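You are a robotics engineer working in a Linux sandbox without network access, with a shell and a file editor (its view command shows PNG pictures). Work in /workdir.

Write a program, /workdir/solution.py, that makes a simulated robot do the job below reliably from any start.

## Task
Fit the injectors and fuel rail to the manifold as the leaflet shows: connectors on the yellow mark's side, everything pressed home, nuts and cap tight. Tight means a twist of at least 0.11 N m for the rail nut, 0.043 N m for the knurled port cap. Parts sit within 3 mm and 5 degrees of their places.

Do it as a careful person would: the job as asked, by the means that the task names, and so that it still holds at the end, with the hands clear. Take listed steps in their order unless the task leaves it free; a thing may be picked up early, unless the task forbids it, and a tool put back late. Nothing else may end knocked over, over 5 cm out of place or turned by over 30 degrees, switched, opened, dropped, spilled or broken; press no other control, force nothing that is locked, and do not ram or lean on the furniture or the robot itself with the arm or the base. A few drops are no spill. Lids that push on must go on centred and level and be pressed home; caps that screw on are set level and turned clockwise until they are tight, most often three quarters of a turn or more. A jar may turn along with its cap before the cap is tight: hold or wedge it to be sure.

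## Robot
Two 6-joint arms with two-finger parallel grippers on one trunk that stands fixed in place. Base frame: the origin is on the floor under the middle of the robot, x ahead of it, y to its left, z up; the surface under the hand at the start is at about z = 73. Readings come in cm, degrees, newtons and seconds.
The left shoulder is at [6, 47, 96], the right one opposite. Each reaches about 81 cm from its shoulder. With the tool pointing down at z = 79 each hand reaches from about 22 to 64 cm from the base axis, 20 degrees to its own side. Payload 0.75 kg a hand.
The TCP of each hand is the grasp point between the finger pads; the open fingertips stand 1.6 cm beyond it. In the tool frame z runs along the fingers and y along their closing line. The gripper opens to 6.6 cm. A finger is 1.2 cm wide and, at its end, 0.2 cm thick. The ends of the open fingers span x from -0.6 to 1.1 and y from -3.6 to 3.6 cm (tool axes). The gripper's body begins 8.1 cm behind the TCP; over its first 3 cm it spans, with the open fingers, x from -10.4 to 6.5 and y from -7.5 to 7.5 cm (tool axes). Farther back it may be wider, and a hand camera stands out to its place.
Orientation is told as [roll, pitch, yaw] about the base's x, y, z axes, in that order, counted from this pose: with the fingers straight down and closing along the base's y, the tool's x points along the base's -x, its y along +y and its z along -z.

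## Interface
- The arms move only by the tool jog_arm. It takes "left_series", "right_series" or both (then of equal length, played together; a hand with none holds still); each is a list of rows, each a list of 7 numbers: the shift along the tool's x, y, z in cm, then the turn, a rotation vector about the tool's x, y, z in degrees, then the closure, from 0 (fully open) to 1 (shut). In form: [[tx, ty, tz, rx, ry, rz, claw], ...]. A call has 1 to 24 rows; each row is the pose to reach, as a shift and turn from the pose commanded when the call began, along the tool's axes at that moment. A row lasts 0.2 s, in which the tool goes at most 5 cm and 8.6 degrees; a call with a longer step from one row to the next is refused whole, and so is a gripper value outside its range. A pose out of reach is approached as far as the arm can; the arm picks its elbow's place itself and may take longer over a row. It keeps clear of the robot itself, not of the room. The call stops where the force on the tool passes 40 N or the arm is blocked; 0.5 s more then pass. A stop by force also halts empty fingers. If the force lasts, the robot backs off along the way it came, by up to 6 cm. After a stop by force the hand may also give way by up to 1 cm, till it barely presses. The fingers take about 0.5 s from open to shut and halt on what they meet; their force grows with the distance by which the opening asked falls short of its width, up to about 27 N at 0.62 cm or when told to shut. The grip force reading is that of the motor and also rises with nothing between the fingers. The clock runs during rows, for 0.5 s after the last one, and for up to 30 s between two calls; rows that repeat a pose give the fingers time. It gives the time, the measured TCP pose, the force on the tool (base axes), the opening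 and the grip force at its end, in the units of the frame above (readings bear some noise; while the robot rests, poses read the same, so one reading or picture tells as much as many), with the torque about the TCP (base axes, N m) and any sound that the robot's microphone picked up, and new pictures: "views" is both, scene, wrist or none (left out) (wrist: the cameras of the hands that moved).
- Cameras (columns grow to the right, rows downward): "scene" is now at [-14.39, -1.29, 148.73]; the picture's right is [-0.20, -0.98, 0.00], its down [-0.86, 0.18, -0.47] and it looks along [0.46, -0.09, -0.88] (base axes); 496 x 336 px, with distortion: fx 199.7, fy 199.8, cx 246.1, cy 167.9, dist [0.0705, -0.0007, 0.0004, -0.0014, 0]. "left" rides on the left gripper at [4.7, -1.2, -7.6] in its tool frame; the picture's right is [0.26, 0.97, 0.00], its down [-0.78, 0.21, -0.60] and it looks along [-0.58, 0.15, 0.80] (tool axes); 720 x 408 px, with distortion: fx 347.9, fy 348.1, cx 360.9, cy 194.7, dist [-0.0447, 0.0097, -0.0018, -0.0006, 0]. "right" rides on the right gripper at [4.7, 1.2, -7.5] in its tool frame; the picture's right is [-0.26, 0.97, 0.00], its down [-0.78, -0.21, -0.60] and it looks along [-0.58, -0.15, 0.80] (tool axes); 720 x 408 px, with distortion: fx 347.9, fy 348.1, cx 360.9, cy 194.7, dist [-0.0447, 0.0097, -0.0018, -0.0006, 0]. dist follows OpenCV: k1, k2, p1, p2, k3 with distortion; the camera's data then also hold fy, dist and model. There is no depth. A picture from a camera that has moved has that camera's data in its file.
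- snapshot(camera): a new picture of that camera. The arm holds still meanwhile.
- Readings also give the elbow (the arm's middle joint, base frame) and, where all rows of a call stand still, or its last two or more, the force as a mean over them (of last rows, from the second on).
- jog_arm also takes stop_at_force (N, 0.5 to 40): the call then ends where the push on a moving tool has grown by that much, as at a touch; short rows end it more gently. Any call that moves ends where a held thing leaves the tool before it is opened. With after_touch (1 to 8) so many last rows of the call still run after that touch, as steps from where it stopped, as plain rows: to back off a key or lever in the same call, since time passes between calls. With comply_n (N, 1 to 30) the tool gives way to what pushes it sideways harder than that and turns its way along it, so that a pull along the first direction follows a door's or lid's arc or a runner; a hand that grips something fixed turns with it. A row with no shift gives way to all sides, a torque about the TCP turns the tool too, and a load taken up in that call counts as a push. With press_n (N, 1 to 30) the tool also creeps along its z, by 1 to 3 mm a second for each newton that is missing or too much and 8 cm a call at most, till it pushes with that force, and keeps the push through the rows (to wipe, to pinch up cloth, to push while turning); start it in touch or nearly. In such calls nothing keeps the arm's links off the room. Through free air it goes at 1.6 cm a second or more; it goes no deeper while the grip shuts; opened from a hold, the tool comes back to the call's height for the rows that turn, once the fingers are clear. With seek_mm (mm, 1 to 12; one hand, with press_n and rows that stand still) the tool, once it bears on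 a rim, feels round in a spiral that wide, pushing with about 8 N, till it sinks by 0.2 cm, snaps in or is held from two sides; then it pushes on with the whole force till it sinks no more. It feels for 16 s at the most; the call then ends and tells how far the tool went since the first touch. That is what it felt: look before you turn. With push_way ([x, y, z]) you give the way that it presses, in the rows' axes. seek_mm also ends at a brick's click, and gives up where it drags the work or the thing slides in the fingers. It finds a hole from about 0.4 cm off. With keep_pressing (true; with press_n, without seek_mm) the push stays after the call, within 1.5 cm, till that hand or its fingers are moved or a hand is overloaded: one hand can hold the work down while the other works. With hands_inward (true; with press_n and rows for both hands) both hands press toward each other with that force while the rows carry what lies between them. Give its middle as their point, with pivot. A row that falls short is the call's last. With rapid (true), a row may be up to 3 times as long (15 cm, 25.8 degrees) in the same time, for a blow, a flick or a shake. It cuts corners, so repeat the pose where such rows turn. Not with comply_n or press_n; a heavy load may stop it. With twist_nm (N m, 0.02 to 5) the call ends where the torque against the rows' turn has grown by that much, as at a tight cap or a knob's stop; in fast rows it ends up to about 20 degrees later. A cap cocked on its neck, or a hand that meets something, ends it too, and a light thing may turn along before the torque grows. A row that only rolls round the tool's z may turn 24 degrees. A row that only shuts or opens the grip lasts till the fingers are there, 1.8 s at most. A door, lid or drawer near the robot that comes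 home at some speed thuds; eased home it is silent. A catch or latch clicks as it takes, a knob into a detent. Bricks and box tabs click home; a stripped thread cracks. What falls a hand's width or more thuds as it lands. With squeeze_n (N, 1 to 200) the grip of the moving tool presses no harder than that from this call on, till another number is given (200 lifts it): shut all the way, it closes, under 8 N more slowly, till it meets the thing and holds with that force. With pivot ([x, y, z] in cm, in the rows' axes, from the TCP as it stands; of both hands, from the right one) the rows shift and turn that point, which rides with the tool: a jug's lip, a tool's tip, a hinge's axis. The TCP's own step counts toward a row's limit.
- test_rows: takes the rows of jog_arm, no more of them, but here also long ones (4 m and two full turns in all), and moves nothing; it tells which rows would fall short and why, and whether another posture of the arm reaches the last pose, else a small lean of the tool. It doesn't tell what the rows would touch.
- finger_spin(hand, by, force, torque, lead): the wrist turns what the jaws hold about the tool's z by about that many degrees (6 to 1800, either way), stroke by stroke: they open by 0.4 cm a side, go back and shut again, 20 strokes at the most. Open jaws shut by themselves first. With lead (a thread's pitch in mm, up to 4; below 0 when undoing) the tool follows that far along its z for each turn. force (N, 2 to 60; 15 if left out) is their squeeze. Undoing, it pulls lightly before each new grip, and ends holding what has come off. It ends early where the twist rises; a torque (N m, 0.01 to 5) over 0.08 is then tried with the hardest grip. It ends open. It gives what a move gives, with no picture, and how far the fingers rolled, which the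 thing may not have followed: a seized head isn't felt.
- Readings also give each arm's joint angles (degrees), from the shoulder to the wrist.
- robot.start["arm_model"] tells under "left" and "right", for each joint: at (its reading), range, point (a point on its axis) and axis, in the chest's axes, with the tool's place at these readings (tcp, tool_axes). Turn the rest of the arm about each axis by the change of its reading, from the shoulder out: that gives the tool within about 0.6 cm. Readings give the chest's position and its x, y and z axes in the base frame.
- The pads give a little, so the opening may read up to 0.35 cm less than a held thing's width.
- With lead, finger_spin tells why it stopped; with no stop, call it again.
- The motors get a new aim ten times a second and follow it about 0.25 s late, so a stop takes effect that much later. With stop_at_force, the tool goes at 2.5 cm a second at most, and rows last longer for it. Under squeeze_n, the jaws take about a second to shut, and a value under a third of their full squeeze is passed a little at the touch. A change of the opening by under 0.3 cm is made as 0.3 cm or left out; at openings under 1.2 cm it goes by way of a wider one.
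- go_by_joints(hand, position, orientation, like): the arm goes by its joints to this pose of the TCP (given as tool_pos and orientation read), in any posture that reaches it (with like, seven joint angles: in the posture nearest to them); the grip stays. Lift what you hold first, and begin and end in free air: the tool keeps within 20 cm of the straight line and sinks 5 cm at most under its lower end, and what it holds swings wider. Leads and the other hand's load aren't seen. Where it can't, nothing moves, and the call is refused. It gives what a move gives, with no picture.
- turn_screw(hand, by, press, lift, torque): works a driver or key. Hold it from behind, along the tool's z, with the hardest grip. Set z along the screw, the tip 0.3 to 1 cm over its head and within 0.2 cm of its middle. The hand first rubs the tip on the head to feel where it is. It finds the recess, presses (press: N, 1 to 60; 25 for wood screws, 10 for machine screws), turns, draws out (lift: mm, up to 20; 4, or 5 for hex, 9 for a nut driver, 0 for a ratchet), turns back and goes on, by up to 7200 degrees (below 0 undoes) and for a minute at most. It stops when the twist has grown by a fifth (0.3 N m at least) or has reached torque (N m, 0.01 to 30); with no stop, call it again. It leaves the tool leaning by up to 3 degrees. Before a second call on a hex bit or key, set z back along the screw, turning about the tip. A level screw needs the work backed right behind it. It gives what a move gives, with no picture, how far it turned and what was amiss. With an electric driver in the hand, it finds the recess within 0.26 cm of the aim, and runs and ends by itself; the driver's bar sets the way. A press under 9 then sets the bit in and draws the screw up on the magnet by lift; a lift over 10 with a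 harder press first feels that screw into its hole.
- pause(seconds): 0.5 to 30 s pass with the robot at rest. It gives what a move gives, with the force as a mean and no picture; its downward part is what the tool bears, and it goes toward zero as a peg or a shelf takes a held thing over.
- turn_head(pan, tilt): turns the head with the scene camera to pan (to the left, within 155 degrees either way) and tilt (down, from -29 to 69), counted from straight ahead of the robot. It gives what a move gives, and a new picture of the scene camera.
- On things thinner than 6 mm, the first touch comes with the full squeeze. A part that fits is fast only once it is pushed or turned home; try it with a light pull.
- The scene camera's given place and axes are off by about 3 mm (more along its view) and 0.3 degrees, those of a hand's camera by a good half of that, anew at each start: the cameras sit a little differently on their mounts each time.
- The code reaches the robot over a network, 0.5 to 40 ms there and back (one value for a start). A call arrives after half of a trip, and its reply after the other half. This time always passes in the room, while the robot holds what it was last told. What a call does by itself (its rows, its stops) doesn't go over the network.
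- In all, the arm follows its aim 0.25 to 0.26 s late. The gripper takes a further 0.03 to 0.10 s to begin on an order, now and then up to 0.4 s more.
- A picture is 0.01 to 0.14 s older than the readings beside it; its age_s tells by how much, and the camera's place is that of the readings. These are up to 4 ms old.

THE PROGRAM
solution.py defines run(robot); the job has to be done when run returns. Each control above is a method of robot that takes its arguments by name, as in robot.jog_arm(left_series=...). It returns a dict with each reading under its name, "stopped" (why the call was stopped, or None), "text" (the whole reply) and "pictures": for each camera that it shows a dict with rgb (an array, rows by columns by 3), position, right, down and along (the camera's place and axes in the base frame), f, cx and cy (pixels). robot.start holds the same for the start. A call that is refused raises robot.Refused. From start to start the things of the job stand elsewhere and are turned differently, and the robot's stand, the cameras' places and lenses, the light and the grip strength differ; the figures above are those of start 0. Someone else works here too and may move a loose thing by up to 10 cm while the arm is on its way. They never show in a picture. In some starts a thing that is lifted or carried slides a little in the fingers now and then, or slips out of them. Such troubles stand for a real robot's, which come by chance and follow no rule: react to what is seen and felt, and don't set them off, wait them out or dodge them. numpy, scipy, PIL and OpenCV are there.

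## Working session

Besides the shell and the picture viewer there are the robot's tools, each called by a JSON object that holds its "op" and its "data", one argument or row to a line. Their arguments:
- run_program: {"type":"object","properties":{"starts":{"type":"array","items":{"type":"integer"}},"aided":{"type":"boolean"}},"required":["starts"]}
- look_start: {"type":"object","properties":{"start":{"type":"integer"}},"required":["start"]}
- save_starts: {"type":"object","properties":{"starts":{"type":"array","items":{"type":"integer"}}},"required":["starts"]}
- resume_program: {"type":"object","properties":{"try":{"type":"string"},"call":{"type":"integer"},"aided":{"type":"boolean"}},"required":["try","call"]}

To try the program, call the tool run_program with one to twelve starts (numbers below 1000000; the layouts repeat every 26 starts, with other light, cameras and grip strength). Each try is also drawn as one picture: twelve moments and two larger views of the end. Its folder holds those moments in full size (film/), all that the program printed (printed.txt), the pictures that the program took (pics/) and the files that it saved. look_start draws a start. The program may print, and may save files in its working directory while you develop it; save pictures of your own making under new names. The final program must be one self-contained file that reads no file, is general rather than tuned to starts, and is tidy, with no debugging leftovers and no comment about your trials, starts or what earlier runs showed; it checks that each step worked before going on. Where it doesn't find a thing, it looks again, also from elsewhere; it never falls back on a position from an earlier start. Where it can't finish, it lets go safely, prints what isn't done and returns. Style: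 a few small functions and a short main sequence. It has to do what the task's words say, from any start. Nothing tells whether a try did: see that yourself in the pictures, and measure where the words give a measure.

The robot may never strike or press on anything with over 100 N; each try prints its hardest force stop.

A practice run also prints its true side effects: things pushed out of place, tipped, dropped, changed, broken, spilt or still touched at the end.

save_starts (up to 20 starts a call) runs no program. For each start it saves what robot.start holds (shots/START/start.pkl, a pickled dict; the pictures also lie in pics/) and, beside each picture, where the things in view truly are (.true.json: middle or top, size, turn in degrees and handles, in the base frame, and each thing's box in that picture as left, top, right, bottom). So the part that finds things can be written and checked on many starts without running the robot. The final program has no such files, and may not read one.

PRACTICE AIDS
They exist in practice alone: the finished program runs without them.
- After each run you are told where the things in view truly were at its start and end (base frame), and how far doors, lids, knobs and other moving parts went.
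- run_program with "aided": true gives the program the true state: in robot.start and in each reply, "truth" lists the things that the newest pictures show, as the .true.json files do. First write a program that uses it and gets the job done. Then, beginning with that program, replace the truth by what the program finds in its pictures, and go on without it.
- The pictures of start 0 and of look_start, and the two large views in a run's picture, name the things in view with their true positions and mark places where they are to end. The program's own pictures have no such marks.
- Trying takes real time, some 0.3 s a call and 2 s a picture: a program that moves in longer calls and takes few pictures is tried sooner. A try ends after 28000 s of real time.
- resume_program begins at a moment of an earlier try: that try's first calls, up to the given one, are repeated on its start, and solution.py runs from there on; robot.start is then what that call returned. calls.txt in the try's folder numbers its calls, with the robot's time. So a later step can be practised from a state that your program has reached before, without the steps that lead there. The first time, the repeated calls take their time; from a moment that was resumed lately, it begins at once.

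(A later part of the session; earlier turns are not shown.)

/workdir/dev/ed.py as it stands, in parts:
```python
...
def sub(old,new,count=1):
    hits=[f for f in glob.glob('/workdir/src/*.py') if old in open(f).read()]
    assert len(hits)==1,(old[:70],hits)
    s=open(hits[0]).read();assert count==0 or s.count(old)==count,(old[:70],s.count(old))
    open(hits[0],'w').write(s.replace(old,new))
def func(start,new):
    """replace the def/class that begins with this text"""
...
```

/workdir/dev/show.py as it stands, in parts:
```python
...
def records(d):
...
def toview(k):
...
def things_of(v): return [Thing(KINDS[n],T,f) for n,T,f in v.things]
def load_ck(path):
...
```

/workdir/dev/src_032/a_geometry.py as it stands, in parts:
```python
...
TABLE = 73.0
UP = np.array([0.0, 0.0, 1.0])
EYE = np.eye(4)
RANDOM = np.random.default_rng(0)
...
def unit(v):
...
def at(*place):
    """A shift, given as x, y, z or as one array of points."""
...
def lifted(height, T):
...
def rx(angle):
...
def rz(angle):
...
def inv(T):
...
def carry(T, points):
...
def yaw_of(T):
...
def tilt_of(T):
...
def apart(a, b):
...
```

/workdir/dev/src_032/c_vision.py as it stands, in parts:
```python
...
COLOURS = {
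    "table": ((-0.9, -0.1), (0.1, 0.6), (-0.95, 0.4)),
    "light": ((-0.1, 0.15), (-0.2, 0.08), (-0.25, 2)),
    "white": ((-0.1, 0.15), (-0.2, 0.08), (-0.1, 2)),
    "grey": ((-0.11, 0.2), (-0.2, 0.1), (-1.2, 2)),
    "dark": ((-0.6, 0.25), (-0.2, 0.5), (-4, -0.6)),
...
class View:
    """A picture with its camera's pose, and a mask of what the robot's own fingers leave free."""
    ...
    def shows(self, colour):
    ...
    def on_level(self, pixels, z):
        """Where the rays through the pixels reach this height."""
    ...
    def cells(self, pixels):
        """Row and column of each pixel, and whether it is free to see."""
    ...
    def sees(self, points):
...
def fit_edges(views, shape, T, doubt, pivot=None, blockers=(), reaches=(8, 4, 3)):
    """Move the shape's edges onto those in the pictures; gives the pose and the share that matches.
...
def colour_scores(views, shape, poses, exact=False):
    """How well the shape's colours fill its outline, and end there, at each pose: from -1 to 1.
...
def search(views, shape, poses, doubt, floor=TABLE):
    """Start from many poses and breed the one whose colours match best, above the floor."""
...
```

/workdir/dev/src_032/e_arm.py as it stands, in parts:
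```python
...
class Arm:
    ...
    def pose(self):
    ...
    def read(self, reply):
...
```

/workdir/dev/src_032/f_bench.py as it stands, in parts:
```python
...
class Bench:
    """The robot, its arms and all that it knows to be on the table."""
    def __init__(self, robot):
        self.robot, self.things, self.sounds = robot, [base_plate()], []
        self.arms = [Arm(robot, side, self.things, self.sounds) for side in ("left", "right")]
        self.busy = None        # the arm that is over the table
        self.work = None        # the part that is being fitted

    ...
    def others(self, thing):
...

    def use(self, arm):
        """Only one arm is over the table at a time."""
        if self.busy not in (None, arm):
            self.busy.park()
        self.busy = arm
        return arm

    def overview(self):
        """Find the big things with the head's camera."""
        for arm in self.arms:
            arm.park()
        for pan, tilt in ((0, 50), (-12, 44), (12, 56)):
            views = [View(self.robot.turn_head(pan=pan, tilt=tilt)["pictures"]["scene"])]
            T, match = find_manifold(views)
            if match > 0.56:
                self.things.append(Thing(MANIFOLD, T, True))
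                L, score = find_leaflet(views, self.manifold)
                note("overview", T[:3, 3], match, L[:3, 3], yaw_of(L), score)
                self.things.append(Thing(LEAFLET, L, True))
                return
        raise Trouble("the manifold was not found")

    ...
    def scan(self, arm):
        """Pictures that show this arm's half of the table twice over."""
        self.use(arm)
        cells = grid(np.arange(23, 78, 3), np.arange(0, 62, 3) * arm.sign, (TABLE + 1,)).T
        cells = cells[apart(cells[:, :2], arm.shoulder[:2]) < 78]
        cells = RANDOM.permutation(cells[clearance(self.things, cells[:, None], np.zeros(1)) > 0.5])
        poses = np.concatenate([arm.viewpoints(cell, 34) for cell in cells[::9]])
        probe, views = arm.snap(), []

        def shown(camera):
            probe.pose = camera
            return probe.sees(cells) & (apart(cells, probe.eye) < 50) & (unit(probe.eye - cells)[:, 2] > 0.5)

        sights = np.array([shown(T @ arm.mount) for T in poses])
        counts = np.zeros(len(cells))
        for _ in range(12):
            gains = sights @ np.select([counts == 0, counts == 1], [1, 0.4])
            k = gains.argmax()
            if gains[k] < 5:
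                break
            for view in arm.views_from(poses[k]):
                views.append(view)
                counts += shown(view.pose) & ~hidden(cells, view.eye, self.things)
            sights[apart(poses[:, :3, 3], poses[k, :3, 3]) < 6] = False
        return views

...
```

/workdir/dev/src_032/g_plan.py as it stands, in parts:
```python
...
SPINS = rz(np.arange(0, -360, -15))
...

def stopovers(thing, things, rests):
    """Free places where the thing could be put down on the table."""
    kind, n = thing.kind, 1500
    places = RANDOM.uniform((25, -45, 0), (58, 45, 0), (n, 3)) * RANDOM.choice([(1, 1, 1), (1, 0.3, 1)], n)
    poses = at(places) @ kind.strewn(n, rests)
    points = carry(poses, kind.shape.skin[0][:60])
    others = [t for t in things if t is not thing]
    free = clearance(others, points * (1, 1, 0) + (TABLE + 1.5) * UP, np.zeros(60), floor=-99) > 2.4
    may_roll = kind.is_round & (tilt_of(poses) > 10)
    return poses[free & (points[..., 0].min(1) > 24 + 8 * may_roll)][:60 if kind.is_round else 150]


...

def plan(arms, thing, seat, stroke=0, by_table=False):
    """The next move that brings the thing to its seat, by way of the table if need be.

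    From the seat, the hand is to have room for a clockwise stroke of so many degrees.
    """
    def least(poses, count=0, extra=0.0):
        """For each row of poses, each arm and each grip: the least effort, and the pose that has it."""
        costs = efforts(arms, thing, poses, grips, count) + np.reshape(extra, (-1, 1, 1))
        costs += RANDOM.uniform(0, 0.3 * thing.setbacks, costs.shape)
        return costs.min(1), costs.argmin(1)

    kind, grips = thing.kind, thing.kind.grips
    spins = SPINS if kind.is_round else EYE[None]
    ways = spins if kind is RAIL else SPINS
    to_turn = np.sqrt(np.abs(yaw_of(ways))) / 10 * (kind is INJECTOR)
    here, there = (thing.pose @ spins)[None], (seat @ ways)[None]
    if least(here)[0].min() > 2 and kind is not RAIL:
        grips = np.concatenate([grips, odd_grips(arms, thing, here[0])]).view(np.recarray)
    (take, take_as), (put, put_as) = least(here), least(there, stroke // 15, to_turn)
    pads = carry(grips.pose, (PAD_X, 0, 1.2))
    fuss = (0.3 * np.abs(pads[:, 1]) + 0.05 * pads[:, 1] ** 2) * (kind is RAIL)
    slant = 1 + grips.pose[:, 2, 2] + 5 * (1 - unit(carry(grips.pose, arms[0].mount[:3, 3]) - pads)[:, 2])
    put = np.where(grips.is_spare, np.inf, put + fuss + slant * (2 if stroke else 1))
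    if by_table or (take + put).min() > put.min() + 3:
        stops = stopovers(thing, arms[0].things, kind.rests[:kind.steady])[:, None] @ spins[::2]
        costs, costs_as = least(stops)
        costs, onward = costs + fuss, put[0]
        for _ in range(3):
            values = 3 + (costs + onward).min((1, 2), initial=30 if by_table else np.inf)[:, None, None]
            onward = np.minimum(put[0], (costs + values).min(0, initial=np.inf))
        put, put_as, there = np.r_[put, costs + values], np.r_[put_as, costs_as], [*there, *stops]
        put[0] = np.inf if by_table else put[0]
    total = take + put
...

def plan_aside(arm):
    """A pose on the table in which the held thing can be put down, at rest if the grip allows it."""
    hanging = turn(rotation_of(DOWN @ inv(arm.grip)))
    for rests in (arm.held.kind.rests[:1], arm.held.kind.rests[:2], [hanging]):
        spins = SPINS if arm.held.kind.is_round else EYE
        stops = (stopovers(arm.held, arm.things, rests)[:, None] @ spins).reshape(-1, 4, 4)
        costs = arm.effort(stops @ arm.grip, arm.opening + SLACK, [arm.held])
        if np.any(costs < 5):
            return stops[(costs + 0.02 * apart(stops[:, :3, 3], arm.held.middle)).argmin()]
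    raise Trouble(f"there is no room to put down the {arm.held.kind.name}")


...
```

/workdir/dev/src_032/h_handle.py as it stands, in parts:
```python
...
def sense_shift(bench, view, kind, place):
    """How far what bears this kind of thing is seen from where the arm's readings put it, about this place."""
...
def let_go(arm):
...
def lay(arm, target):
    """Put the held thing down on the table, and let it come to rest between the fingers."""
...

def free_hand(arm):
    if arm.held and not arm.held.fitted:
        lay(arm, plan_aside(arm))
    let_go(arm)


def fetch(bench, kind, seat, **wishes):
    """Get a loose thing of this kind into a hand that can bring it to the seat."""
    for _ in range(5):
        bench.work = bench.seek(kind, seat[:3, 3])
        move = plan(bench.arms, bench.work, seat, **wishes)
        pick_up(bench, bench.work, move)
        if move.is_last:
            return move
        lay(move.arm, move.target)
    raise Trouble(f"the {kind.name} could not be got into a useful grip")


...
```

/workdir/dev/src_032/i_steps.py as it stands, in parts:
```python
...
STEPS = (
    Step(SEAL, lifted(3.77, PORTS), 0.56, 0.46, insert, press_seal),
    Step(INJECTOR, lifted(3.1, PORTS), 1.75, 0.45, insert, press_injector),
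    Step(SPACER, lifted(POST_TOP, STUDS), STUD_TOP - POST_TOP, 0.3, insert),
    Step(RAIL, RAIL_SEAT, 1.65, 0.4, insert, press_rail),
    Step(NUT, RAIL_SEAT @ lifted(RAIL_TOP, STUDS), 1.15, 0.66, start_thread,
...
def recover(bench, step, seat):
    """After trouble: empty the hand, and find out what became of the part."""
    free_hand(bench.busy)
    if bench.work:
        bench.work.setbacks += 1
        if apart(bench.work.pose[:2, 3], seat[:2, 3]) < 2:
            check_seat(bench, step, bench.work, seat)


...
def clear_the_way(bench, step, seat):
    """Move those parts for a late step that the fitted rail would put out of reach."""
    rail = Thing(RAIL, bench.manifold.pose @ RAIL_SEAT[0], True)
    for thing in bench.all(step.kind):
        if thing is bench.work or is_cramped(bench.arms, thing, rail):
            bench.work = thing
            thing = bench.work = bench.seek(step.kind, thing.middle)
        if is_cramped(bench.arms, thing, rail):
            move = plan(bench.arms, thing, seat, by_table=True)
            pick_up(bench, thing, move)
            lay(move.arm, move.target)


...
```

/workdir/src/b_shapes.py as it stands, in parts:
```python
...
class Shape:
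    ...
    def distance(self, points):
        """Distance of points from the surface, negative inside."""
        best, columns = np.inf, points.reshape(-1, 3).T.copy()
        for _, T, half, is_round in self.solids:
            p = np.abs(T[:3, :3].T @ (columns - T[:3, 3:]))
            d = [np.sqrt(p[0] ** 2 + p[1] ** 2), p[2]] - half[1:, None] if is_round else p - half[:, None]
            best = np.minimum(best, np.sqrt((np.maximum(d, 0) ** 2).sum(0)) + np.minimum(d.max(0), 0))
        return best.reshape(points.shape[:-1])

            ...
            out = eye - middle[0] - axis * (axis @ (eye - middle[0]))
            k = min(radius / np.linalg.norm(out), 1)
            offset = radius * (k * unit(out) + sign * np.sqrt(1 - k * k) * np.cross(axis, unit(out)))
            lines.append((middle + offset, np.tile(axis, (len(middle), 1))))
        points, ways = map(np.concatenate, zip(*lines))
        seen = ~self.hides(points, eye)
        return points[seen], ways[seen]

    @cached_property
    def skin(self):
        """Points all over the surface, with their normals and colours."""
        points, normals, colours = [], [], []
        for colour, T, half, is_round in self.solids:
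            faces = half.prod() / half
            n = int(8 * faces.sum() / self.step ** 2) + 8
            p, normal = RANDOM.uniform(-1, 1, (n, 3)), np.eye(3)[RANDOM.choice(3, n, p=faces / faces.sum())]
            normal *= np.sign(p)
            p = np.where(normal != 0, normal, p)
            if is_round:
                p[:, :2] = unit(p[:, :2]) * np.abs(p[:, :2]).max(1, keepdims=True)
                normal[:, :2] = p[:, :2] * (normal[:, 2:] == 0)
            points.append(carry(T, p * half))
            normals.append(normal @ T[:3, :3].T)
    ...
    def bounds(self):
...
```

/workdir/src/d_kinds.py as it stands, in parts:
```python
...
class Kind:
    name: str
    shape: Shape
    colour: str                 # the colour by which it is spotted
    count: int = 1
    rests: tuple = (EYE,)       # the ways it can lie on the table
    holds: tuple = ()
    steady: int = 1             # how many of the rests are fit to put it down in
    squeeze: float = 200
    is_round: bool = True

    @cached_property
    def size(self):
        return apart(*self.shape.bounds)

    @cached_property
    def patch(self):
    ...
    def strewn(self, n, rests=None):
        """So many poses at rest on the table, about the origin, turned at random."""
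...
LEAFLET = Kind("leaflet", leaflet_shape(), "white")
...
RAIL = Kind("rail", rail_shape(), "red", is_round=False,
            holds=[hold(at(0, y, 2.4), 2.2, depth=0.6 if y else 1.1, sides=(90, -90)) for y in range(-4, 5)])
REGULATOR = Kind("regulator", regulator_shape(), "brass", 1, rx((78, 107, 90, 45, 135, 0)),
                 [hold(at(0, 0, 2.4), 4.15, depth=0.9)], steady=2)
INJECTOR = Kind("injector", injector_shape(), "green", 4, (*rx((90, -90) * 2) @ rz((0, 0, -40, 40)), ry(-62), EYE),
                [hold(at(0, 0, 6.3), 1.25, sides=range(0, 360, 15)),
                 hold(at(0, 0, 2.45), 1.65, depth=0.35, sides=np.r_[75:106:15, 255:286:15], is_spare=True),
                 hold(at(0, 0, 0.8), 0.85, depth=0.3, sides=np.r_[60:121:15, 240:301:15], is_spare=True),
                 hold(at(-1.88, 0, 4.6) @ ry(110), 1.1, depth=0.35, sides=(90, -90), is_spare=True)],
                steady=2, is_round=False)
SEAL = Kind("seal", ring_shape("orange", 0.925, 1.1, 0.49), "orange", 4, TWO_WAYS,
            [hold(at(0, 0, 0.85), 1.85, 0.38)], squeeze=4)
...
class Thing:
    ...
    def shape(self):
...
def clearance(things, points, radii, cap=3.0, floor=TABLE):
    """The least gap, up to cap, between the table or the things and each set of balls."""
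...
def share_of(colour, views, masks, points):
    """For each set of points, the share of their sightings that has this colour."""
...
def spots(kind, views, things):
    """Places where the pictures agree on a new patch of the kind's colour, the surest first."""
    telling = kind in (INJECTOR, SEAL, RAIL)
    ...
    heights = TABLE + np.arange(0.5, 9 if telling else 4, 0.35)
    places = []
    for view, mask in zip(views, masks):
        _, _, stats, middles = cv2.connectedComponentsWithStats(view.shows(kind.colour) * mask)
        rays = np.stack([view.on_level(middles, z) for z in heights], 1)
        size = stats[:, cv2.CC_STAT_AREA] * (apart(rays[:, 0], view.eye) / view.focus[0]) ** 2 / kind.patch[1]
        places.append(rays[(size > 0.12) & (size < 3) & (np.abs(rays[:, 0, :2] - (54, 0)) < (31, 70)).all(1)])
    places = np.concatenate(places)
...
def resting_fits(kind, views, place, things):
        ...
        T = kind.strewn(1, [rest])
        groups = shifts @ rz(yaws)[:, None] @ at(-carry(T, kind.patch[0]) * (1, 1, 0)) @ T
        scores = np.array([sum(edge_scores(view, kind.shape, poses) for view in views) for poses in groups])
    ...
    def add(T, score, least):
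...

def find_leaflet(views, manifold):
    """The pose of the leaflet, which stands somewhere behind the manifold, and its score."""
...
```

View /workdir/v/o.jpg

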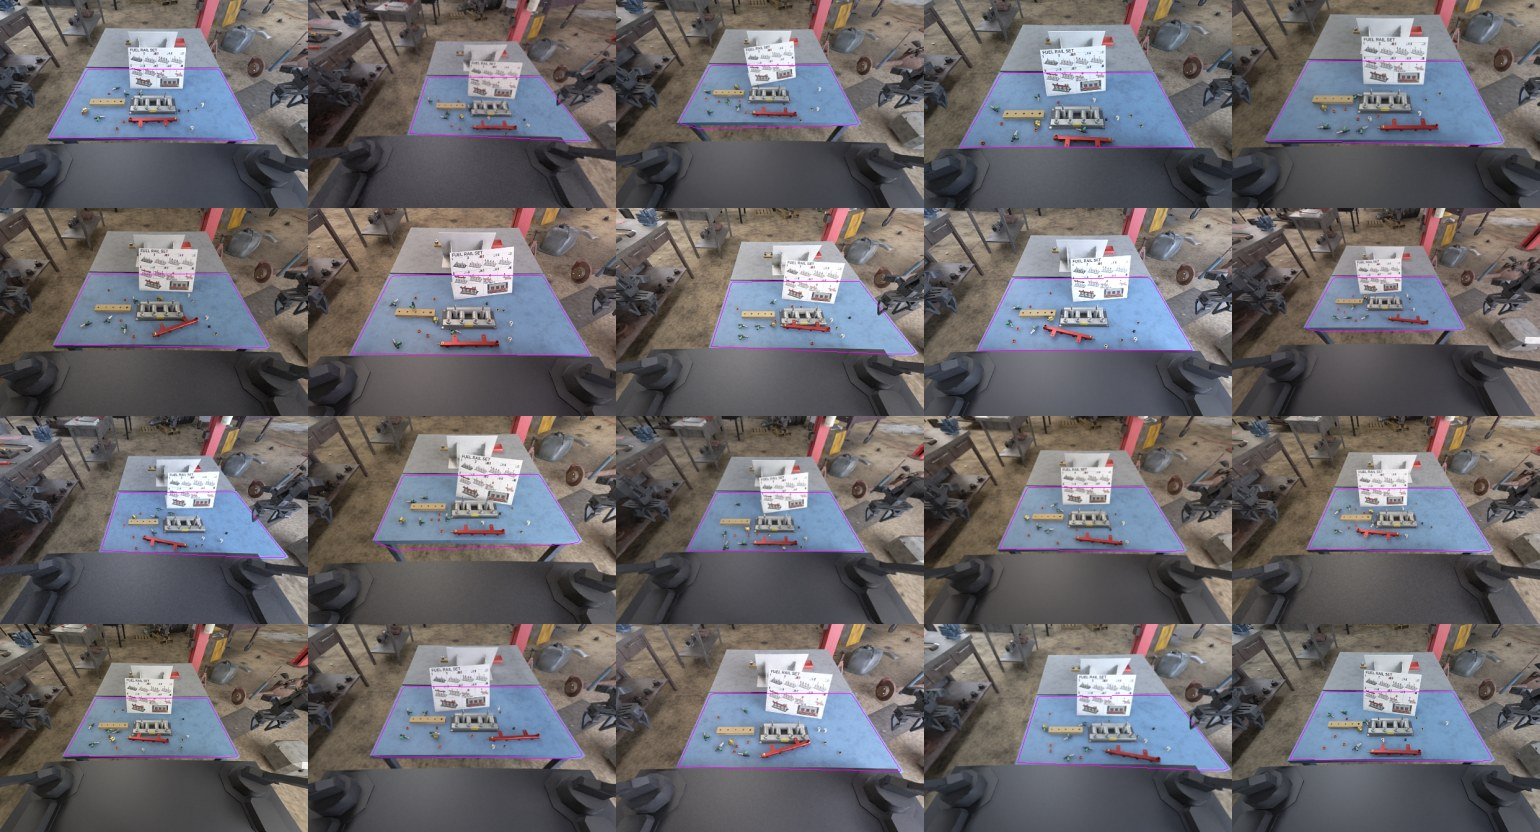

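```bash
cd /workdir && cat > /tmp/e2.py <<'EOF'
exec(open('dev/ed.py').read())
sub('''def find_leaflet(''','''def find_table(view):
    """The least and the greatest x and y of the table top."""
    _, labels, stats, _ = cv2.connectedComponentsWithStats(view.shows("table"))
    pixels = np.argwhere(labels == 1 + stats[1:, cv2.CC_STAT_AREA].argmax())[:, ::-1]
    return np.percentile(view.on_level(pixels, TABLE)[:, :2], (3, 97), 0)


def find_leaflet(''')
sub('''        self.busy = None        # the arm that is over the table
''','''        self.table = None       # the bounds of the table top
        self.busy = None        # the arm that is over the table
''')
sub('''                self.things.append(Thing(LEAFLET, L, True))
''','''                self.things.append(Thing(LEAFLET, L, True))
                self.table = find_table(views[0])
''')
sub('''        cells = cells[apart(cells[:, :2], arm.shoulder[:2]) < 78]
''','''        cells = cells[(apart(cells[:, :2], arm.shoulder[:2]) < 78) & (self.inset(cells) > -4)]
''')
sub('''    def use(self, arm):''','''    def inset(self, points):
        """How far each point lies inside the table's edge."""
        return np.minimum(points[..., :2] - self.table[0], self.table[1] - points[..., :2]).min(-1)

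    def use(self, arm):''')
func("def stopovers",'''
def stopovers(bench, thing, rests):
    """Free places where the thing could be put down on the table."""
    kind, n = thing.kind, 1500
    places = RANDOM.uniform((25, -45, 0), (60, 45, 0), (n, 3)) * RANDOM.choice([(1, 1, 1), (1, 0.3, 1)], n)
    poses = at(places) @ kind.strewn(n, rests)
    points = carry(poses, kind.shape.skin[0][:60])
    free = clearance(bench.others(thing), points * (1, 1, 0) + (TABLE + 1.5) * UP, np.zeros(60), floor=-99) > 2.4
    may_roll = kind.is_round & (tilt_of(poses) > 10)
    return poses[free & (bench.inset(points).min(1) > 2.5 + 6 * may_roll)][:60 if kind.is_round else 150]
''')
sub("def plan(arms, thing, seat,","def plan(bench, thing, seat,")
sub("    kind, grips = thing.kind, thing.kind.grips\n    spins = SPINS if kind.is_round else EYE[None]","    arms, kind, grips = bench.arms, thing.kind, thing.kind.grips\n    spins = SPINS if kind.is_round else EYE[None]")
sub("stopovers(thing, arms[0].things, kind.rests[:kind.steady])","stopovers(bench, thing, kind.rests[:2])")
sub("def plan_aside(arm):","def plan_aside(bench, arm):")
sub("stopovers(arm.held, arm.things, rests)","stopovers(bench, arm.held, rests)")
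func("def free_hand",'''
def free_hand(bench):
    arm = bench.busy
    if arm.held and not arm.held.fitted:
        lay(arm, plan_aside(bench, arm))
    let_go(arm)
''')
sub("free_hand(bench.busy)","free_hand(bench)",0)
sub("plan(bench.arms, bench.work,","plan(bench, bench.work,")
sub("plan(bench.arms, thing, seat, by_table","plan(bench, thing, seat, by_table")
sub("""    rests: tuple = (EYE,)       # the ways it can lie on the table
    holds: tuple = ()
    steady: int = 1             # how many of the rests are fit to put it down in
""","""    rests: tuple = (EYE,)       # the ways it can lie on the table; it is put down in one of the first two
    holds: tuple = ()
""")
sub(", steady=2)",")",0)
sub("steady=2, is_round","is_round")
EOF
python3 /tmp/e2.py; grep -n steady src/*; 
cat > dev/t88.py <<'EOF'
exec(open('/workdir/dev/show.py').read().split("if __name")[0])
import re
done=set()
for d in sorted(glob.glob('runs/032_*'))+sorted(glob.glob('runs/030_*'))+sorted(glob.glob('runs/029_*')):
    s=int(d.split('start')[1])
    if s in done: continue
    done.add(s)
    f=sorted(glob.glob(d+'/pics/*_scene.json'))[-1];j=json.load(open(f));j['rgb']=cv2.imread(f[:-4]+'png')[...,::-1].copy()
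    P=find_table(View(j))
    M=load_ck(sorted(glob.glob(d+'/ck_*'),key=lambda f:int(re.search(r'ck_(\d+)',f)[1]))[0])[0] if glob.glob(d+'/ck_*') else None
    print(s,(P-M[1].pose[:2,3]).ravel(),end='; ')
EOF
python3 dev/t88.py
cat > dev/mkcheck.py <<'EOF'
exec(open('/workdir/dev/show.py').read().split("if __name")[0])
import collections
out=collections.defaultdict(list)
for run in sorted(glob.glob('runs/032_*')):
    run=run[5:]
    for t,k in records(run):
        if t!='view' or k['held'] or k['call']<160 or k['width']<2.2: continue
        M=[T for n,T,f in k['things'] if n=='manifold'][0];v=None
        rail=any(n=='rail' and f for n,T,f in k['things'])
        for i,step in enumerate(STEPS):
            if (i>3 and not rail) or (i<3 and rail): continue
            for seat in M@step.seats:
                sh=step.kind.shape;top=carry(seat,sh.bounds[1]*UP);d=k['pose'][:3,3]-top
                if not 12<np.linalg.norm(d)<20+0.6*step.kind.size or unit(d)[2]<0.6: continue
                if i==0 and any(n=='injector' and apart(T[:3,3],top)<4 for n,T,f in k['things']): continue
                v=v or toview(k)
                P=carry(seat,sh.skin[0][:100]) if i!=1 else carry(seat@rz(np.arange(0,360,30)),(-2,0,4.8))
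                if v.sees(P).mean()<(0.95 if i!=3 else 0.5): continue
                tr=[x for x in k['truth'] if x['name'].endswith(step.kind.name) and apart(x['centre'],carry(seat,sh.middle))<(2.6 if i==1 else 1.7)]
                out[step.kind.name,bool(tr)].append(dict(k,run=run,seat=seat,tr=tr and tr[0],step=i))
print({k:len(v) for k,v in out.items()})
out={k:[v[j] for j in RANDOM.permutation(len(v))[:(120 if k==('seal',True) else 40)]] for k,v in out.items()}
pickle.dump(out,open('dev/check.pkl','wb'))
EOF
time python3 dev/mkcheck.py
```

```text
1 [-20.98 -59.01  44.91  58.71]; 13 [-18.81 -59.09  45.29  58.85]; 15 [-21.89 -59.07  45.08  58.36]; 17 [-12.95 -59.32  46.12  58.97]; 18 [-21.52 -59.69  46.    59.55]; 2 [-21.12 -59.41  45.31  59.23]; 22 [-18.19 -59.86  46.01  59.68]; 24 [-18.38 -59.    45.5   59.03]; 4 [-18.4  -59.77  46.28  59.54]; 5 [-22.25 -60.23  45.91  59.74]; 8 [-19.   -59.73  45.35  58.99]; 9 [-22.45 -59.26  45.12  59.15]; 16 [-18.42 -59.84  46.08  59.57]; 19 [-21.21 -59.3   45.23  58.98]; 21 [-21.24 -59.53  45.07  59.13]; 23 [-21.06 -59.2   45.56  59.6 ]; 25 [-21.85 -59.67  45.59  59.83]; 6 [-18.13 -59.81  45.29  58.94]; 12 [-18.77 -59.8   45.47  58.84]; 26 [-21.31 -59.87  46.09  59.96]; {('seal', False): 21, ('seal', True): 86, ('injector', False): 79, ('spacer', False): 164, ('rail', False): 118, ('injector', True): 256, ('spacer', True): 9, ('nut', False): 1, ('nut', True): 17, ('rail', True): 10, ('cap', False): 5, ('cap', True): 5}
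real	0m6.945s
user	0m6.428s
sys	0m0.693s
```

```bash
cd /workdir && cat > dev/t89.py <<'EOF'
exec(open('/workdir/dev/show.py').read().split("if __name")[0])
cv2.setNumThreads(1)
def note(*a):pass
D=pickle.load(open('dev/check.pkl','rb'))
for key in sorted(D):
  if len(sys.argv)>1 and key[0] not in sys.argv: continue
  E=[]
  for k in D[key]:
    v=toview(k);b=Bench.__new__(Bench);step=STEPS[v.step];kind=step.kind;seat=v.seat
    b.things=[t for t in things_of(v) if not(t.kind is kind and apart(t.pose[:2,3],seat[:2,3])<2)]
    v.pose=inv(sense_shift(b,v,kind,seat[:3,3]))@v.pose;views=[v]
    doubt=np.array((1,1,4,0.05,0.05,0.1))
    poses = lifted(RANDOM.uniform(0, step.depth, 400), seat) @ rz(RANDOM.uniform(0, 360, 400) * (kind is INJECTOR))
    yaw=yaw_of(inv(seat)@search(views, kind.shape, poses, doubt)[0])
    starts=[lifted(h,seat)@rz(a) for h in (0,step.depth/2,step.depth) for a in ((yaw-8,yaw,yaw+8) if kind is INJECTOR else (0,))]
    T,m=max((fit_edges(views,kind.shape,T,doubt,carry(T,step.entry*UP),b.things,(5,3,3)) for T in starts),key=score_of)
    sc=colour_scores(views,kind.shape,T[None],True)[0]
    tr=v.tr
    E.append((m,sc,(T-seat)[2,3],tilt_of(T),apart(T[:2,3],seat[:2,3]))+((tr['centre'][2]-carry(seat,kind.shape.middle)[2],tr['tilt'],((yaw_of(inv(seat)@T)-tr['yaw']-90+180)%360-180)*(kind is INJECTOR)) if tr else ()))
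  E=np.array(E);print(key,len(E),'match',np.percentile(E[:,0],(0,5,50,95,100)),'col',np.percentile(E[:,1],(0,5,50,95,100)))
  if key[1]: print('    dz',np.percentile(E[:,2]-E[:,5],(0,5,50,95,100)),'yaw',np.percentile(E[:,7],(0,5,50,95,100)))
  if key==('seal',True): print(E[np.argsort(-E[:,6])[:14]])
EOF
time python3 dev/t89.py
```

```text
('cap', False) 5 match [0.28 0.28 0.34 0.4  0.41] col [-0.07 -0.06 -0.    0.02  0.03]
('cap', True) 5 match [0.67 0.68 0.71 0.74 0.75] col [0.45 0.45 0.46 0.51 0.51]
    dz [-0.18 -0.17 -0.04 -0.02 -0.02] yaw [0. 0. 0. 0. 0.]
('injector', False) 40 match [0.15 0.19 0.31 0.45 0.54] col [-0.49 -0.38 -0.06  0.27  0.29]
('injector', True) 40 match [0.39 0.42 0.66 0.71 0.72] col [-0.14 -0.07  0.19  0.56  0.58]
    dz [-0.04 -0.    0.06  0.34  0.43] yaw [-175.44 -129.74    0.38  124.98  151.92]
('nut', False) 1 match [0.21 0.21 0.21 0.21 0.21] col [0.18 0.18 0.18 0.18 0.18]
('nut', True) 17 match [0.63 0.63 0.69 0.73 0.74] col [0.34 0.34 0.59 0.7  0.71]
    dz [-0.15 -0.14  0.05  0.21  0.32] yaw [ 0. -0.  0.  0.  0.]
('rail', False) 40 match [0.12 0.17 0.23 0.37 0.38] col [-0.81 -0.52 -0.06  0.16  0.21]
('rail', True) 10 match [0.51 0.53 0.66 0.75 0.75] col [0.29 0.3  0.61 0.79 0.8 ]
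    dz [-0.16 -0.14 -0.06  0.01  0.03] yaw [0. 0. 0. 0. 0.]
('seal', False) 21 match [0.28 0.31 0.34 0.44 0.49] col [-0.  0.  0.  0.  0.]
('seal', True) 86 match [0.37 0.46 0.67 0.74 0.77] col [0.11 0.17 0.36 0.67 0.72]
    dz [-0.48 -0.38 -0.02  0.09  0.21] yaw [ 0.  0.  0. -0.  0.]
[[ 0.37  0.38  0.47  0.27  0.    0.38 40.    0.  ]
 [ 0.55  0.11 -0.    0.47  0.16  0.28 21.    0.  ]
 [ 0.61  0.11 -0.04  0.45  0.15  0.27 21.   -0.  ]
 [ 0.45  0.17  0.2   0.27  0.07  0.27 21.    0.  ]
 [ 0.62  0.34  0.21  0.6   0.13  0.26 19.   -0.  ]
 [ 0.48  0.17  0.2   0.43  0.07  0.28 19.    0.  ]
 [ 0.44  0.23  0.25  0.29  0.13  0.26 17.   -0.  ]
 [ 0.56  0.15 -0.03  0.43  0.13  0.27 17.    0.  ]
 [ 0.49  0.27  0.28  0.14  0.07  0.29 16.   -0.  ]
 [ 0.65  0.17 -0.05  0.43  0.14  0.28 15.    0.  ]
 [ 0.45  0.17  0.22  0.42  0.11  0.28 15.    0.  ]
 [ 0.64  0.19 -0.    0.57  0.16  0.29 14.   -0.  ]
 [ 0.59  0.21  0.26  0.34  0.11  0.27 13.   -0.  ]
 [ 0.49  0.28  0.3   0.13  0.09  0.26 13.   -0.  ]]
('spacer', False) 40 match [0.19 0.21 0.32 0.48 0.57] col [-0.37 -0.32 -0.02  0.33  0.49]
('spacer', True) 9 match [0.62 0.62 0.65 0.72 0.72] col [-0.42 -0.42 -0.38  0.45  0.69]
    dz [-0.09 -0.08  0.04  0.22  0.23] yaw [0. 0. 0. 0. 0.]
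real	2m24.862s
user	2m24.133s
sys	0m0.872s
```

```bash
cd /workdir && cat > /tmp/e3.py <<'EOF'
exec(open('dev/ed.py').read())
sub('''    @cached_property
    def patch(self):
        """Middle and visible area of the part that has the telling colour."""
        points, _, colours = self.shape.skin
        points = points[colours == list(COLOURS).index(self.colour)]
        return points.mean(0), len(points) * self.shape.step ** 2 / 4
''','''    @cached_property
    def patch(self):
        """Points on the part of the surface that has the telling colour."""
        points, _, colours = self.shape.skin
        return points[colours == list(COLOURS).index(self.colour)]
''')
sub("kind.patch[0]","kind.patch.mean(0)",0) if 0 else 0
import glob
for f in glob.glob('src/*.py'):
    s=open(f).read();open(f,'w').write(s.replace("kind.patch[0]","kind.patch.mean(0)"))
sub('''    places = []
    for view, mask in zip(views, masks):''','''    places, area = [], len(kind.patch) * kind.shape.step ** 2 / 4
    for view, mask in zip(views, masks):''')
sub("/ kind.patch[1]","/ area")
EOF
python3 /tmp/e3.py
cat > dev/t89.py <<'EOF'
exec(open('/workdir/dev/show.py').read().split("if __name")[0])
cv2.setNumThreads(1)
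def note(*a):pass
D=pickle.load(open('dev/check.pkl','rb'))
for key in sorted(D):
  if len(sys.argv)>1 and key[0] not in sys.argv: continue
  E=[]
  for k in D[key]:
    v=toview(k);b=Bench.__new__(Bench);step=STEPS[v.step];kind=step.kind;seat=v.seat
    b.things=[t for t in things_of(v) if not(t.kind is kind and apart(t.pose[:2,3],seat[:2,3])<2)]
    v.pose=inv(sense_shift(b,v,kind,seat[:3,3]))@v.pose;views=[v]
    lean = 12 if kind is SEAL else 0.7
    height, yaw, tilt = RANDOM.uniform(0, (step.depth, 360 * (kind is not RAIL), 2 * lean), (200, 3)).T
    poses = lifted(height + step.entry, seat) @ rz(yaw) @ rx(tilt) @ at(0, 0, -step.entry)
    shares = share_of(kind.colour, views, [view.free for view in views], carry(poses, kind.patch[:100]))
    T, m = max((fit_edges(views, kind.shape, T, (lean, lean, 4, 0.05, 0.05, 0.1), carry(T, step.entry * UP), b.things) for T in [seat,*poses[np.argsort(-shares)[:7]]]), key=score_of)
    sc=shares.max()
    tr=v.tr
    E.append((m,sc,(T-seat)[2,3],tilt_of(T),apart(T[:2,3],seat[:2,3]))+((tr['centre'][2]-carry(seat,kind.shape.middle)[2],tr['tilt'],((yaw_of(inv(seat)@T)-tr['yaw']-90+180)%360-180)*(kind is INJECTOR)) if tr else ()))
  E=np.array(E);print(key,len(E),'match',np.percentile(E[:,0],(0,5,50,95,100)),'col',np.percentile(E[:,1],(0,5,50,95,100)))
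  if key[1]: print('    dz',np.percentile(E[:,2]-E[:,5],(0,5,50,95,100)),'tilt',np.percentile(E[:,3]-E[:,6],(0,5,50,95,100)),'yaw',np.percentile(E[:,7],(0,5,50,95,100)))
  if key==('seal',True): print(E[np.argsort(-np.abs(E[:,6]-E[:,3]))[:8]])
  if key==('injector',True): print(E[np.argsort(-np.abs(E[:,7]))[:4]])
EOF
python3 dev/t89.py seal nut cap > /tmp/a.txt & python3 dev/t89.py injector spacer rail; wait; cat /tmp/a.txt
```

```text
('injector', False) 40 match [0.17 0.2  0.31 0.47 0.55] col [0.   0.   0.   0.06 0.62]
('injector', True) 40 match [0.62 0.64 0.68 0.72 0.72] col [0.49 0.62 0.74 0.79 0.81]
    dz [-0.    0.01  0.11  0.28  0.34] tilt [0.13 0.19 0.4  0.81 0.91] yaw [-0.77 -0.35  0.33  1.07  1.51]
[[ 0.67  0.79  0.12  0.59  0.03  0.01  0.    1.51]
 [ 0.67  0.69  0.25  0.57  0.03 -0.02  0.    1.08]
 [ 0.65  0.62  0.03  0.3   0.05 -0.02  0.    1.07]
 [ 0.63  0.76  0.2   0.47  0.07 -0.02  0.    0.97]]
('rail', False) 40 match [0.1  0.16 0.23 0.36 0.38] col [0.   0.   0.   0.03 0.03]
('rail', True) 10 match [0.5  0.53 0.66 0.75 0.75] col [0.37 0.37 0.61 0.72 0.75]
    dz [-0.16 -0.14 -0.07  0.    0.01] tilt [0.24 0.29 0.71 1.29 1.53] yaw [0. 0. 0. 0. 0.]
('spacer', False) 40 match [0.2  0.21 0.34 0.47 0.56] col [0.59 0.75 0.8  0.84 0.85]
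('spacer', True) 9 match [0.62 0.63 0.66 0.73 0.73] col [0.78 0.79 0.86 0.86 0.86]
    dz [-0.08 -0.08  0.15  0.21  0.23] tilt [0.2  0.23 0.54 0.95 0.97] yaw [0. 0. 0. 0. 0.]
('cap', False) 5 match [0.28 0.28 0.34 0.41 0.41] col [0.1  0.18 0.53 0.67 0.7 ]
('cap', True) 5 match [0.69 0.7  0.73 0.74 0.75] col [0.86 0.86 0.87 0.87 0.87]
    dz [-0.15 -0.14 -0.04 -0.02 -0.02] tilt [0.92 0.93 1.   1.33 1.38] yaw [ 0.  0.  0. -0.  0.]
('nut', False) 1 match [0.21 0.21 0.21 0.21 0.21] col [0. 0. 0. 0. 0.]
('nut', True) 17 match [0.64 0.64 0.71 0.74 0.75] col [0.67 0.68 0.73 0.76 0.76]
    dz [-0.12 -0.1   0.06  0.12  0.26] tilt [0.08 0.14 0.75 1.41 1.44] yaw [0. 0. 0. 0. 0.]
('seal', False) 21 match [0.34 0.39 0.42 0.51 0.55] col [0.   0.   0.   0.   0.05]
('seal', True) 86 match [0.46 0.63 0.68 0.75 0.78] col [0.4  0.78 0.84 0.86 0.87]
    dz [-0.32 -0.12  0.03  0.23  0.42] tilt [-18.12  -0.15   3.12  10.53  13.43] yaw [0. 0. 0. 0. 0.]
[[ 0.46  0.86  0.59 21.88  0.2   0.38 40.   -0.  ]
 [ 0.68  0.8   0.4  13.43  0.19 -0.02  0.    0.  ]
 [ 0.73  0.84  0.45 14.94  0.2   0.48  3.    0.  ]
 [ 0.64  0.85  0.49 12.66  0.18  0.49  2.    0.  ]
 [ 0.68  0.84  0.52 12.61  0.2   0.48  2.    0.  ]
 [ 0.64  0.85  0.66 12.54  0.18  0.46  2.    0.  ]
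 [ 0.66  0.85  0.52 12.48  0.19  0.37  2.    0.  ]
 [ 0.72  0.84  0.48 11.33  0.17  0.48  1.    0.  ]]
```

```bash
cd /workdir && for d in runs/032_*; do grep -E "pressed|DONE|push|TROUBLE" $d/notes.txt | awk -v d=${d#runs/032_start} '/push/{p=$0} /pressed/{h=$3; t=$5; q=p; if(f) print d,f; f=h" t"t} /DONE seal/{sub(/.*true \[[^]]*\] z /,""); sub(/yaw.*/,""); sub(/.*push /,"",q); print d,h,"t"t,$0,q; f=""} /DONE inj/{exit}' | tr -s ' ' | cut -c1-170; done
```

```text
1 -0.45 t24.38
1 -0.23 t40.09 [76.8, 77.9] tilt 0 5.6 [ 4. 7. 16. 22. 23. 25. 27.] [0.21 0.42 0.49 0.54 0.54 0.56 0.57] [ 0.02 -0.02] [ 2.3 -3.4 32.4]
1 -0.03 t32.1 [76.8, 78.0] tilt 2 6.0 [ 5. 9. 15. 19. 21. 25. 27.] [0.16 0.45 0.55 0.56 0.65 0.7 0.69] [-0.06 0.13] [-3.1 6.6 33.3]
1 -0.42 t24.25 [76.8, 77.9] tilt 0 6.0 [ 0. 11. 14. 17. 22. -1.] [0.59 0.79 0.8 0.81 0.81 0.76] [0.04 0.11] [-2.1 0.8 4.8]
1 -0.19 t24.01 [76.8, 77.9] tilt 0 6.0 [ 5. 9. 16. 18. 20. 26.] [0.29 0.51 0.54 0.56 0.58 0.63] [ 0.02 -0.09] [ 4.4 4.8 32.5]
13 -0.22 t23.94 [76.8, 77.9] tilt 0 6.0 [ 5. 9. 16. 22. 27.] [0.2 0.49 0.64 0.68 0.72] [-0.05 0.05] [ 1.1 0.4 32.7]
13 -0.2 t24.07 [76.8, 77.9] tilt 0 6.0 [ 5. 15. 20. 24. 24. 23. 28.] [0.31 0.44 0.49 0.48 0.51 0.66 0.69] [-0.04 -0.1 ] [ 1.4 -2.4 34.3]
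13 -0.07 t24.08 [76.8, 78.1] tilt 5 6.0 [ 6. 15. 18. 23. 26. 28.] [0.28 0.5 0.59 0.62 0.64 0.64] [-0.16 -0.03] [-2.9 -4.3 33.6]
13 -0.18 t23.85 [76.8, 77.9] tilt 0 6.0 [ 5. 14. 18. 23. 18. 29.] [0.15 0.24 0.33 0.38 0.59 0.66] [-0.08 0.21] [-0.8 1.9 35.2]
15 -0.25 t32.21 [76.8, 77.9] tilt 0 6.0 [ 5. 8. 15. 15. 21. 26. 26.] [0.2 0.53 0.58 0.75 0.79 0.77 0.77] [0.02 0.1 ] [-1.1 2.3 32.1]
15 -0.42 t39.89 [76.8, 78.1] tilt 6 5.2 [ 4. 6. 8. 15. 20. 20. 28.] [0.28 0.56 0.62 0.65 0.71 0.88 0.93] [ 0.07 -0.27] [ 5.6 3. 33.1]
15 -0.13 t24.23 [76.8, 78.1] tilt 5 5.6 [ 7. 10. 17. 20. 25. 27.] [0.09 0.54 0.61 0.62 0.66 0.71] [-0.12 0.09] [-6.8 5.9 32.9]
17 -0.1 t16.4 [76.8, 77.9] tilt 0 4.7 [ 4. 12. 16. 24. 26. -1.] [0.41 0.55 0.56 0.58 0.6 0.52] [-0.19 -0.01] [-2.2 3.2 3.9]
17 -0.02 t24.07 [76.8, 77.9] tilt 0 6.0 [ 5. 15. 18. 20. 22. 28.] [0.42 0.42 0.46 0.53 0.64 0.64] [0.03 0.1 ] [ 2.5 -6.1 33.6]
17 -0.14 t24.26 [76.8, 77.9] tilt 0 6.0 [ 5. 11. 16. 19. 24. 26.] [0.33 0.47 0.53 0.56 0.57 0.6 ] [0.06 0.12] [ 2.1 -2.3 32.4]
17 -0.04 t40.39 [76.8, 78.0] tilt 2 6.0 [ 2. 9. 14. 18. 23. 25. 27.] [0.24 0.54 0.58 0.59 0.62 0.63 0.66] [0.33 0.29] [ 5.9 -11.6 32.6]
18 -0.18 t24.13 [76.8, 77.9] tilt 0 6.0 [ 3. 10. 13. 18. 22. 27.] [0.3 0.56 0.61 0.64 0.67 0.69] [-0.12 0.08] [ 7.8 -11.1 33. ]
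18 -0.13 t39.91 [76.8, 77.9] tilt 0 6.0 [ 4. 6. 11. 17. 19. 24. 26. 27.] [0.27 0.62 0.67 0.69 0.72 0.72 0.74 0.74] [0.05 0.03] [ 2.8 -1.8 33. ]
18 -0.09 t23.64 [76.8, 77.9] tilt 0 6.0 [ 4. 16. 18. 20. 26.] [0.37 0.47 0.51 0.53 0.56] [0.02 0.12] [ 1.6 -1.5 32.3]
18 -0.26 t23.7 [76.8, 77.9] tilt 0 5.9 [ 3. 10. 15. 18. 24. 24. 24. 31.] [0.24 0.5 0.57 0.56 0.58 0.62 0.71 0.72] [ 0.05 -0.17] [ 9.8 6.5 36.6]
2 -0.14 t32.35 [76.8, 77.9] tilt 0 6.0 [ 6. 12. 15. 20. 23. 26. 28.] [0.25 0.39 0.6 0.62 0.66 0.7 0.73] [0.05 0.19] [-2.9 7.2 33.9]
2 -0.09 t23.73 [76.8, 77.9] tilt 0 6.0 [ 4. 14. 17. 22. 27.] [0.42 0.52 0.59 0.61 0.7 ] [-0.01 0.01] [-1. -0.1 33. ]
2 -0.29 t40.11 [76.8, 77.9] tilt 0 6.0 [ 4. 6. 11. 16. 21. 24. 29.] [0.23 0.85 0.86 0.85 0.86 0.87 0.88] [0.38 0.26] [ 6.7 -8.7 34.9]
2 -0.27 t24.08 [76.8, 77.9] tilt 0 5.1 [ 5. 13. 15. 22. 27.] [0.32 0.51 0.63 0.7 0.74] [ 0.04 -0.2 ] [ 2.1 -0.3 32. ]
22 -0.31 t24.31 [76.8, 77.9] tilt 0 6.0 [ 5. 9. 15. 17. 20. 28.] [0.23 0.51 0.61 0.65 0.65 0.89] [0.08 0.44] [ 1.5 -0.3 33.7]
22 -0.14 t31.83 [76.8, 77.9] tilt 0 6.0 [ 5. 12. 17. 21. 29.] [0.33 0.44 0.47 0.54 0.56] [0.03 0.1 ] [-3.4 1.4 34.7]
22 -0.02 t32.27 [76.8, 78.1] tilt 6 3.0 [ 7. 10. 16. 21. 24. 28.] [0.11 0.23 0.3 0.37 0.4 0.48] [-0.15 -0. ] [-0.8 0.6 31.4]
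22 -0.13 t23.72 [76.8, 77.9] tilt 0 4.8 [ 5. 9. 16. 21. 31.] [0.19 0.41 0.56 0.6 0.61] [ 0.09 -0.11] [ 2.4 2. 35.5]
24 -0.27 t16.04 [76.8, 77.9] tilt 0 6.0 [ 4. 12. 17. 18. 22. 29.] [0.38 0.51 0.55 0.62 0.66 0.72] [-0.11 -0.03] [ 6.1 6.4 35. ]
24 -0.26 t16.13 [76.8, 77.9] tilt 0 6.0 [ 4. 13. 17. 17. 21. 24. 28.] [0.37 0.49 0.59 0.61 0.67 0.79 0.85] [ 0.02 -0.04] [ 4.4 1.6 34.2]
24 -0.31 t23.92 [76.8, 77.9] tilt 0 6.0 [ 5. 11. 19. 20. 24. 27.] [0.24 0.49 0.54 0.63 0.68 0.75] [-0.22 0.07] [ 1.1 -1.1 33.1]
24 -0.39 t24.11 [79.3, 81.7] tilt 38 6.0 [ 4. 10. 12. 20. 22. 26. 29.] [0.18 0.38 0.56 0.62 0.79 0.83 0.83] [-0.37 -0.14] [-0.2 -0.6 34.7]
4 -0.23 t40.04 [76.8, 77.9] tilt 0 6.0 [ 1. 7. 12. 15. 21. 24. 26. 30.] [0.4 0.56 0.59 0.66 0.7 0.76 0.78 0.79] [-0.04 -0.01] [ 4.8 -5.1 35.8]
4 -0.14 t24.06 [76.8, 77.9] tilt 0 4.6 [ 5. 11. 20. 22. 31.] [0.15 0.46 0.53 0.57 0.64] [0.02 0.19] [ 1.1 -1.5 36. ]
4 -0.05 t32.18 [76.8, 78.0] tilt 2 4.4 [ 4. 11. 16. 20. 24. 29.] [0.29 0.5 0.53 0.58 0.61 0.63] [0.05 0.38] [ 4.2 -7.6 33.3]
4 0.06 t23.82 [76.8, 78.1] tilt 4 6.0 [ 5. 14. 20. 23. 27.] [0.37 0.48 0.5 0.56 0.6 ] [ 0.01 -0.14] [-4.5 -2.6 33.1]
5 -0.22 t39.78 [76.8, 77.9] tilt 0 5.7 [ 1. 7. 13. 15. 17. 23. 25. 28.] [0.27 0.44 0.49 0.53 0.59 0.63 0.73 0.76] [ 0.05 -0.04] [12.5 10.5 34.1]
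5 -0.19 t32.35 [76.8, 77.9] tilt 0 6.0 [ 5. 11. 16. 18. 23. 25. 24. 30.] [0.29 0.55 0.6 0.63 0.66 0.69 0.78 0.84] [-0. 0.08] [ 3.5 -5.3 35.6]
8 -0.14 t24.25 [76.8, 77.9] tilt 0 6.0 [ 5. 14. 18. 22. 23. 28.] [0.25 0.5 0.56 0.57 0.65 0.77] [-0.12 -0.02] [ 0.1 -2.2 33.5]
8 -0.15 t24.16 [76.8, 77.9] tilt 0 6.0 [ 6. 10. 15. 18. 21. 25. 28.] [0.34 0.54 0.6 0.66 0.7 0.73 0.75] [0.02 0.07] [ 2.8 0.3 33.9]
8 -0.05 t23.65 [76.7, 78.4] tilt 14 6.0 [ 4. 13. 20. 23. 29.] [0.25 0.5 0.55 0.6 0.64] [0.1 0.07] [ 8.3 4.8 34.9]
9 -0.23 t32.18 [76.8, 77.9] tilt 0 6.0 [ 4. 9. 15. 18. 22. 24. 27.] [0.15 0.48 0.56 0.6 0.64 0.72 0.75] [-0.04 0.05] [-3.9 2.6 32.7]
9 -0.31 t31.88 [76.8, 78.1] tilt 6 5.7 [ 6. 12. 18. 21. -5.] [0.46 0.57 0.63 0.64 0.87] [-0.49 0.15] [2.4 2.1 0.3]
9 -0.17 t40.07 [76.8, 77.9] tilt 0 6.0 [ 3. 8. 14. 17. 21. 22. 26.] [0.23 0.35 0.53 0.65 0.68 0.72 0.75] [ 0.08 -0.1 ] [ 3.8 0.5 32.5]
```

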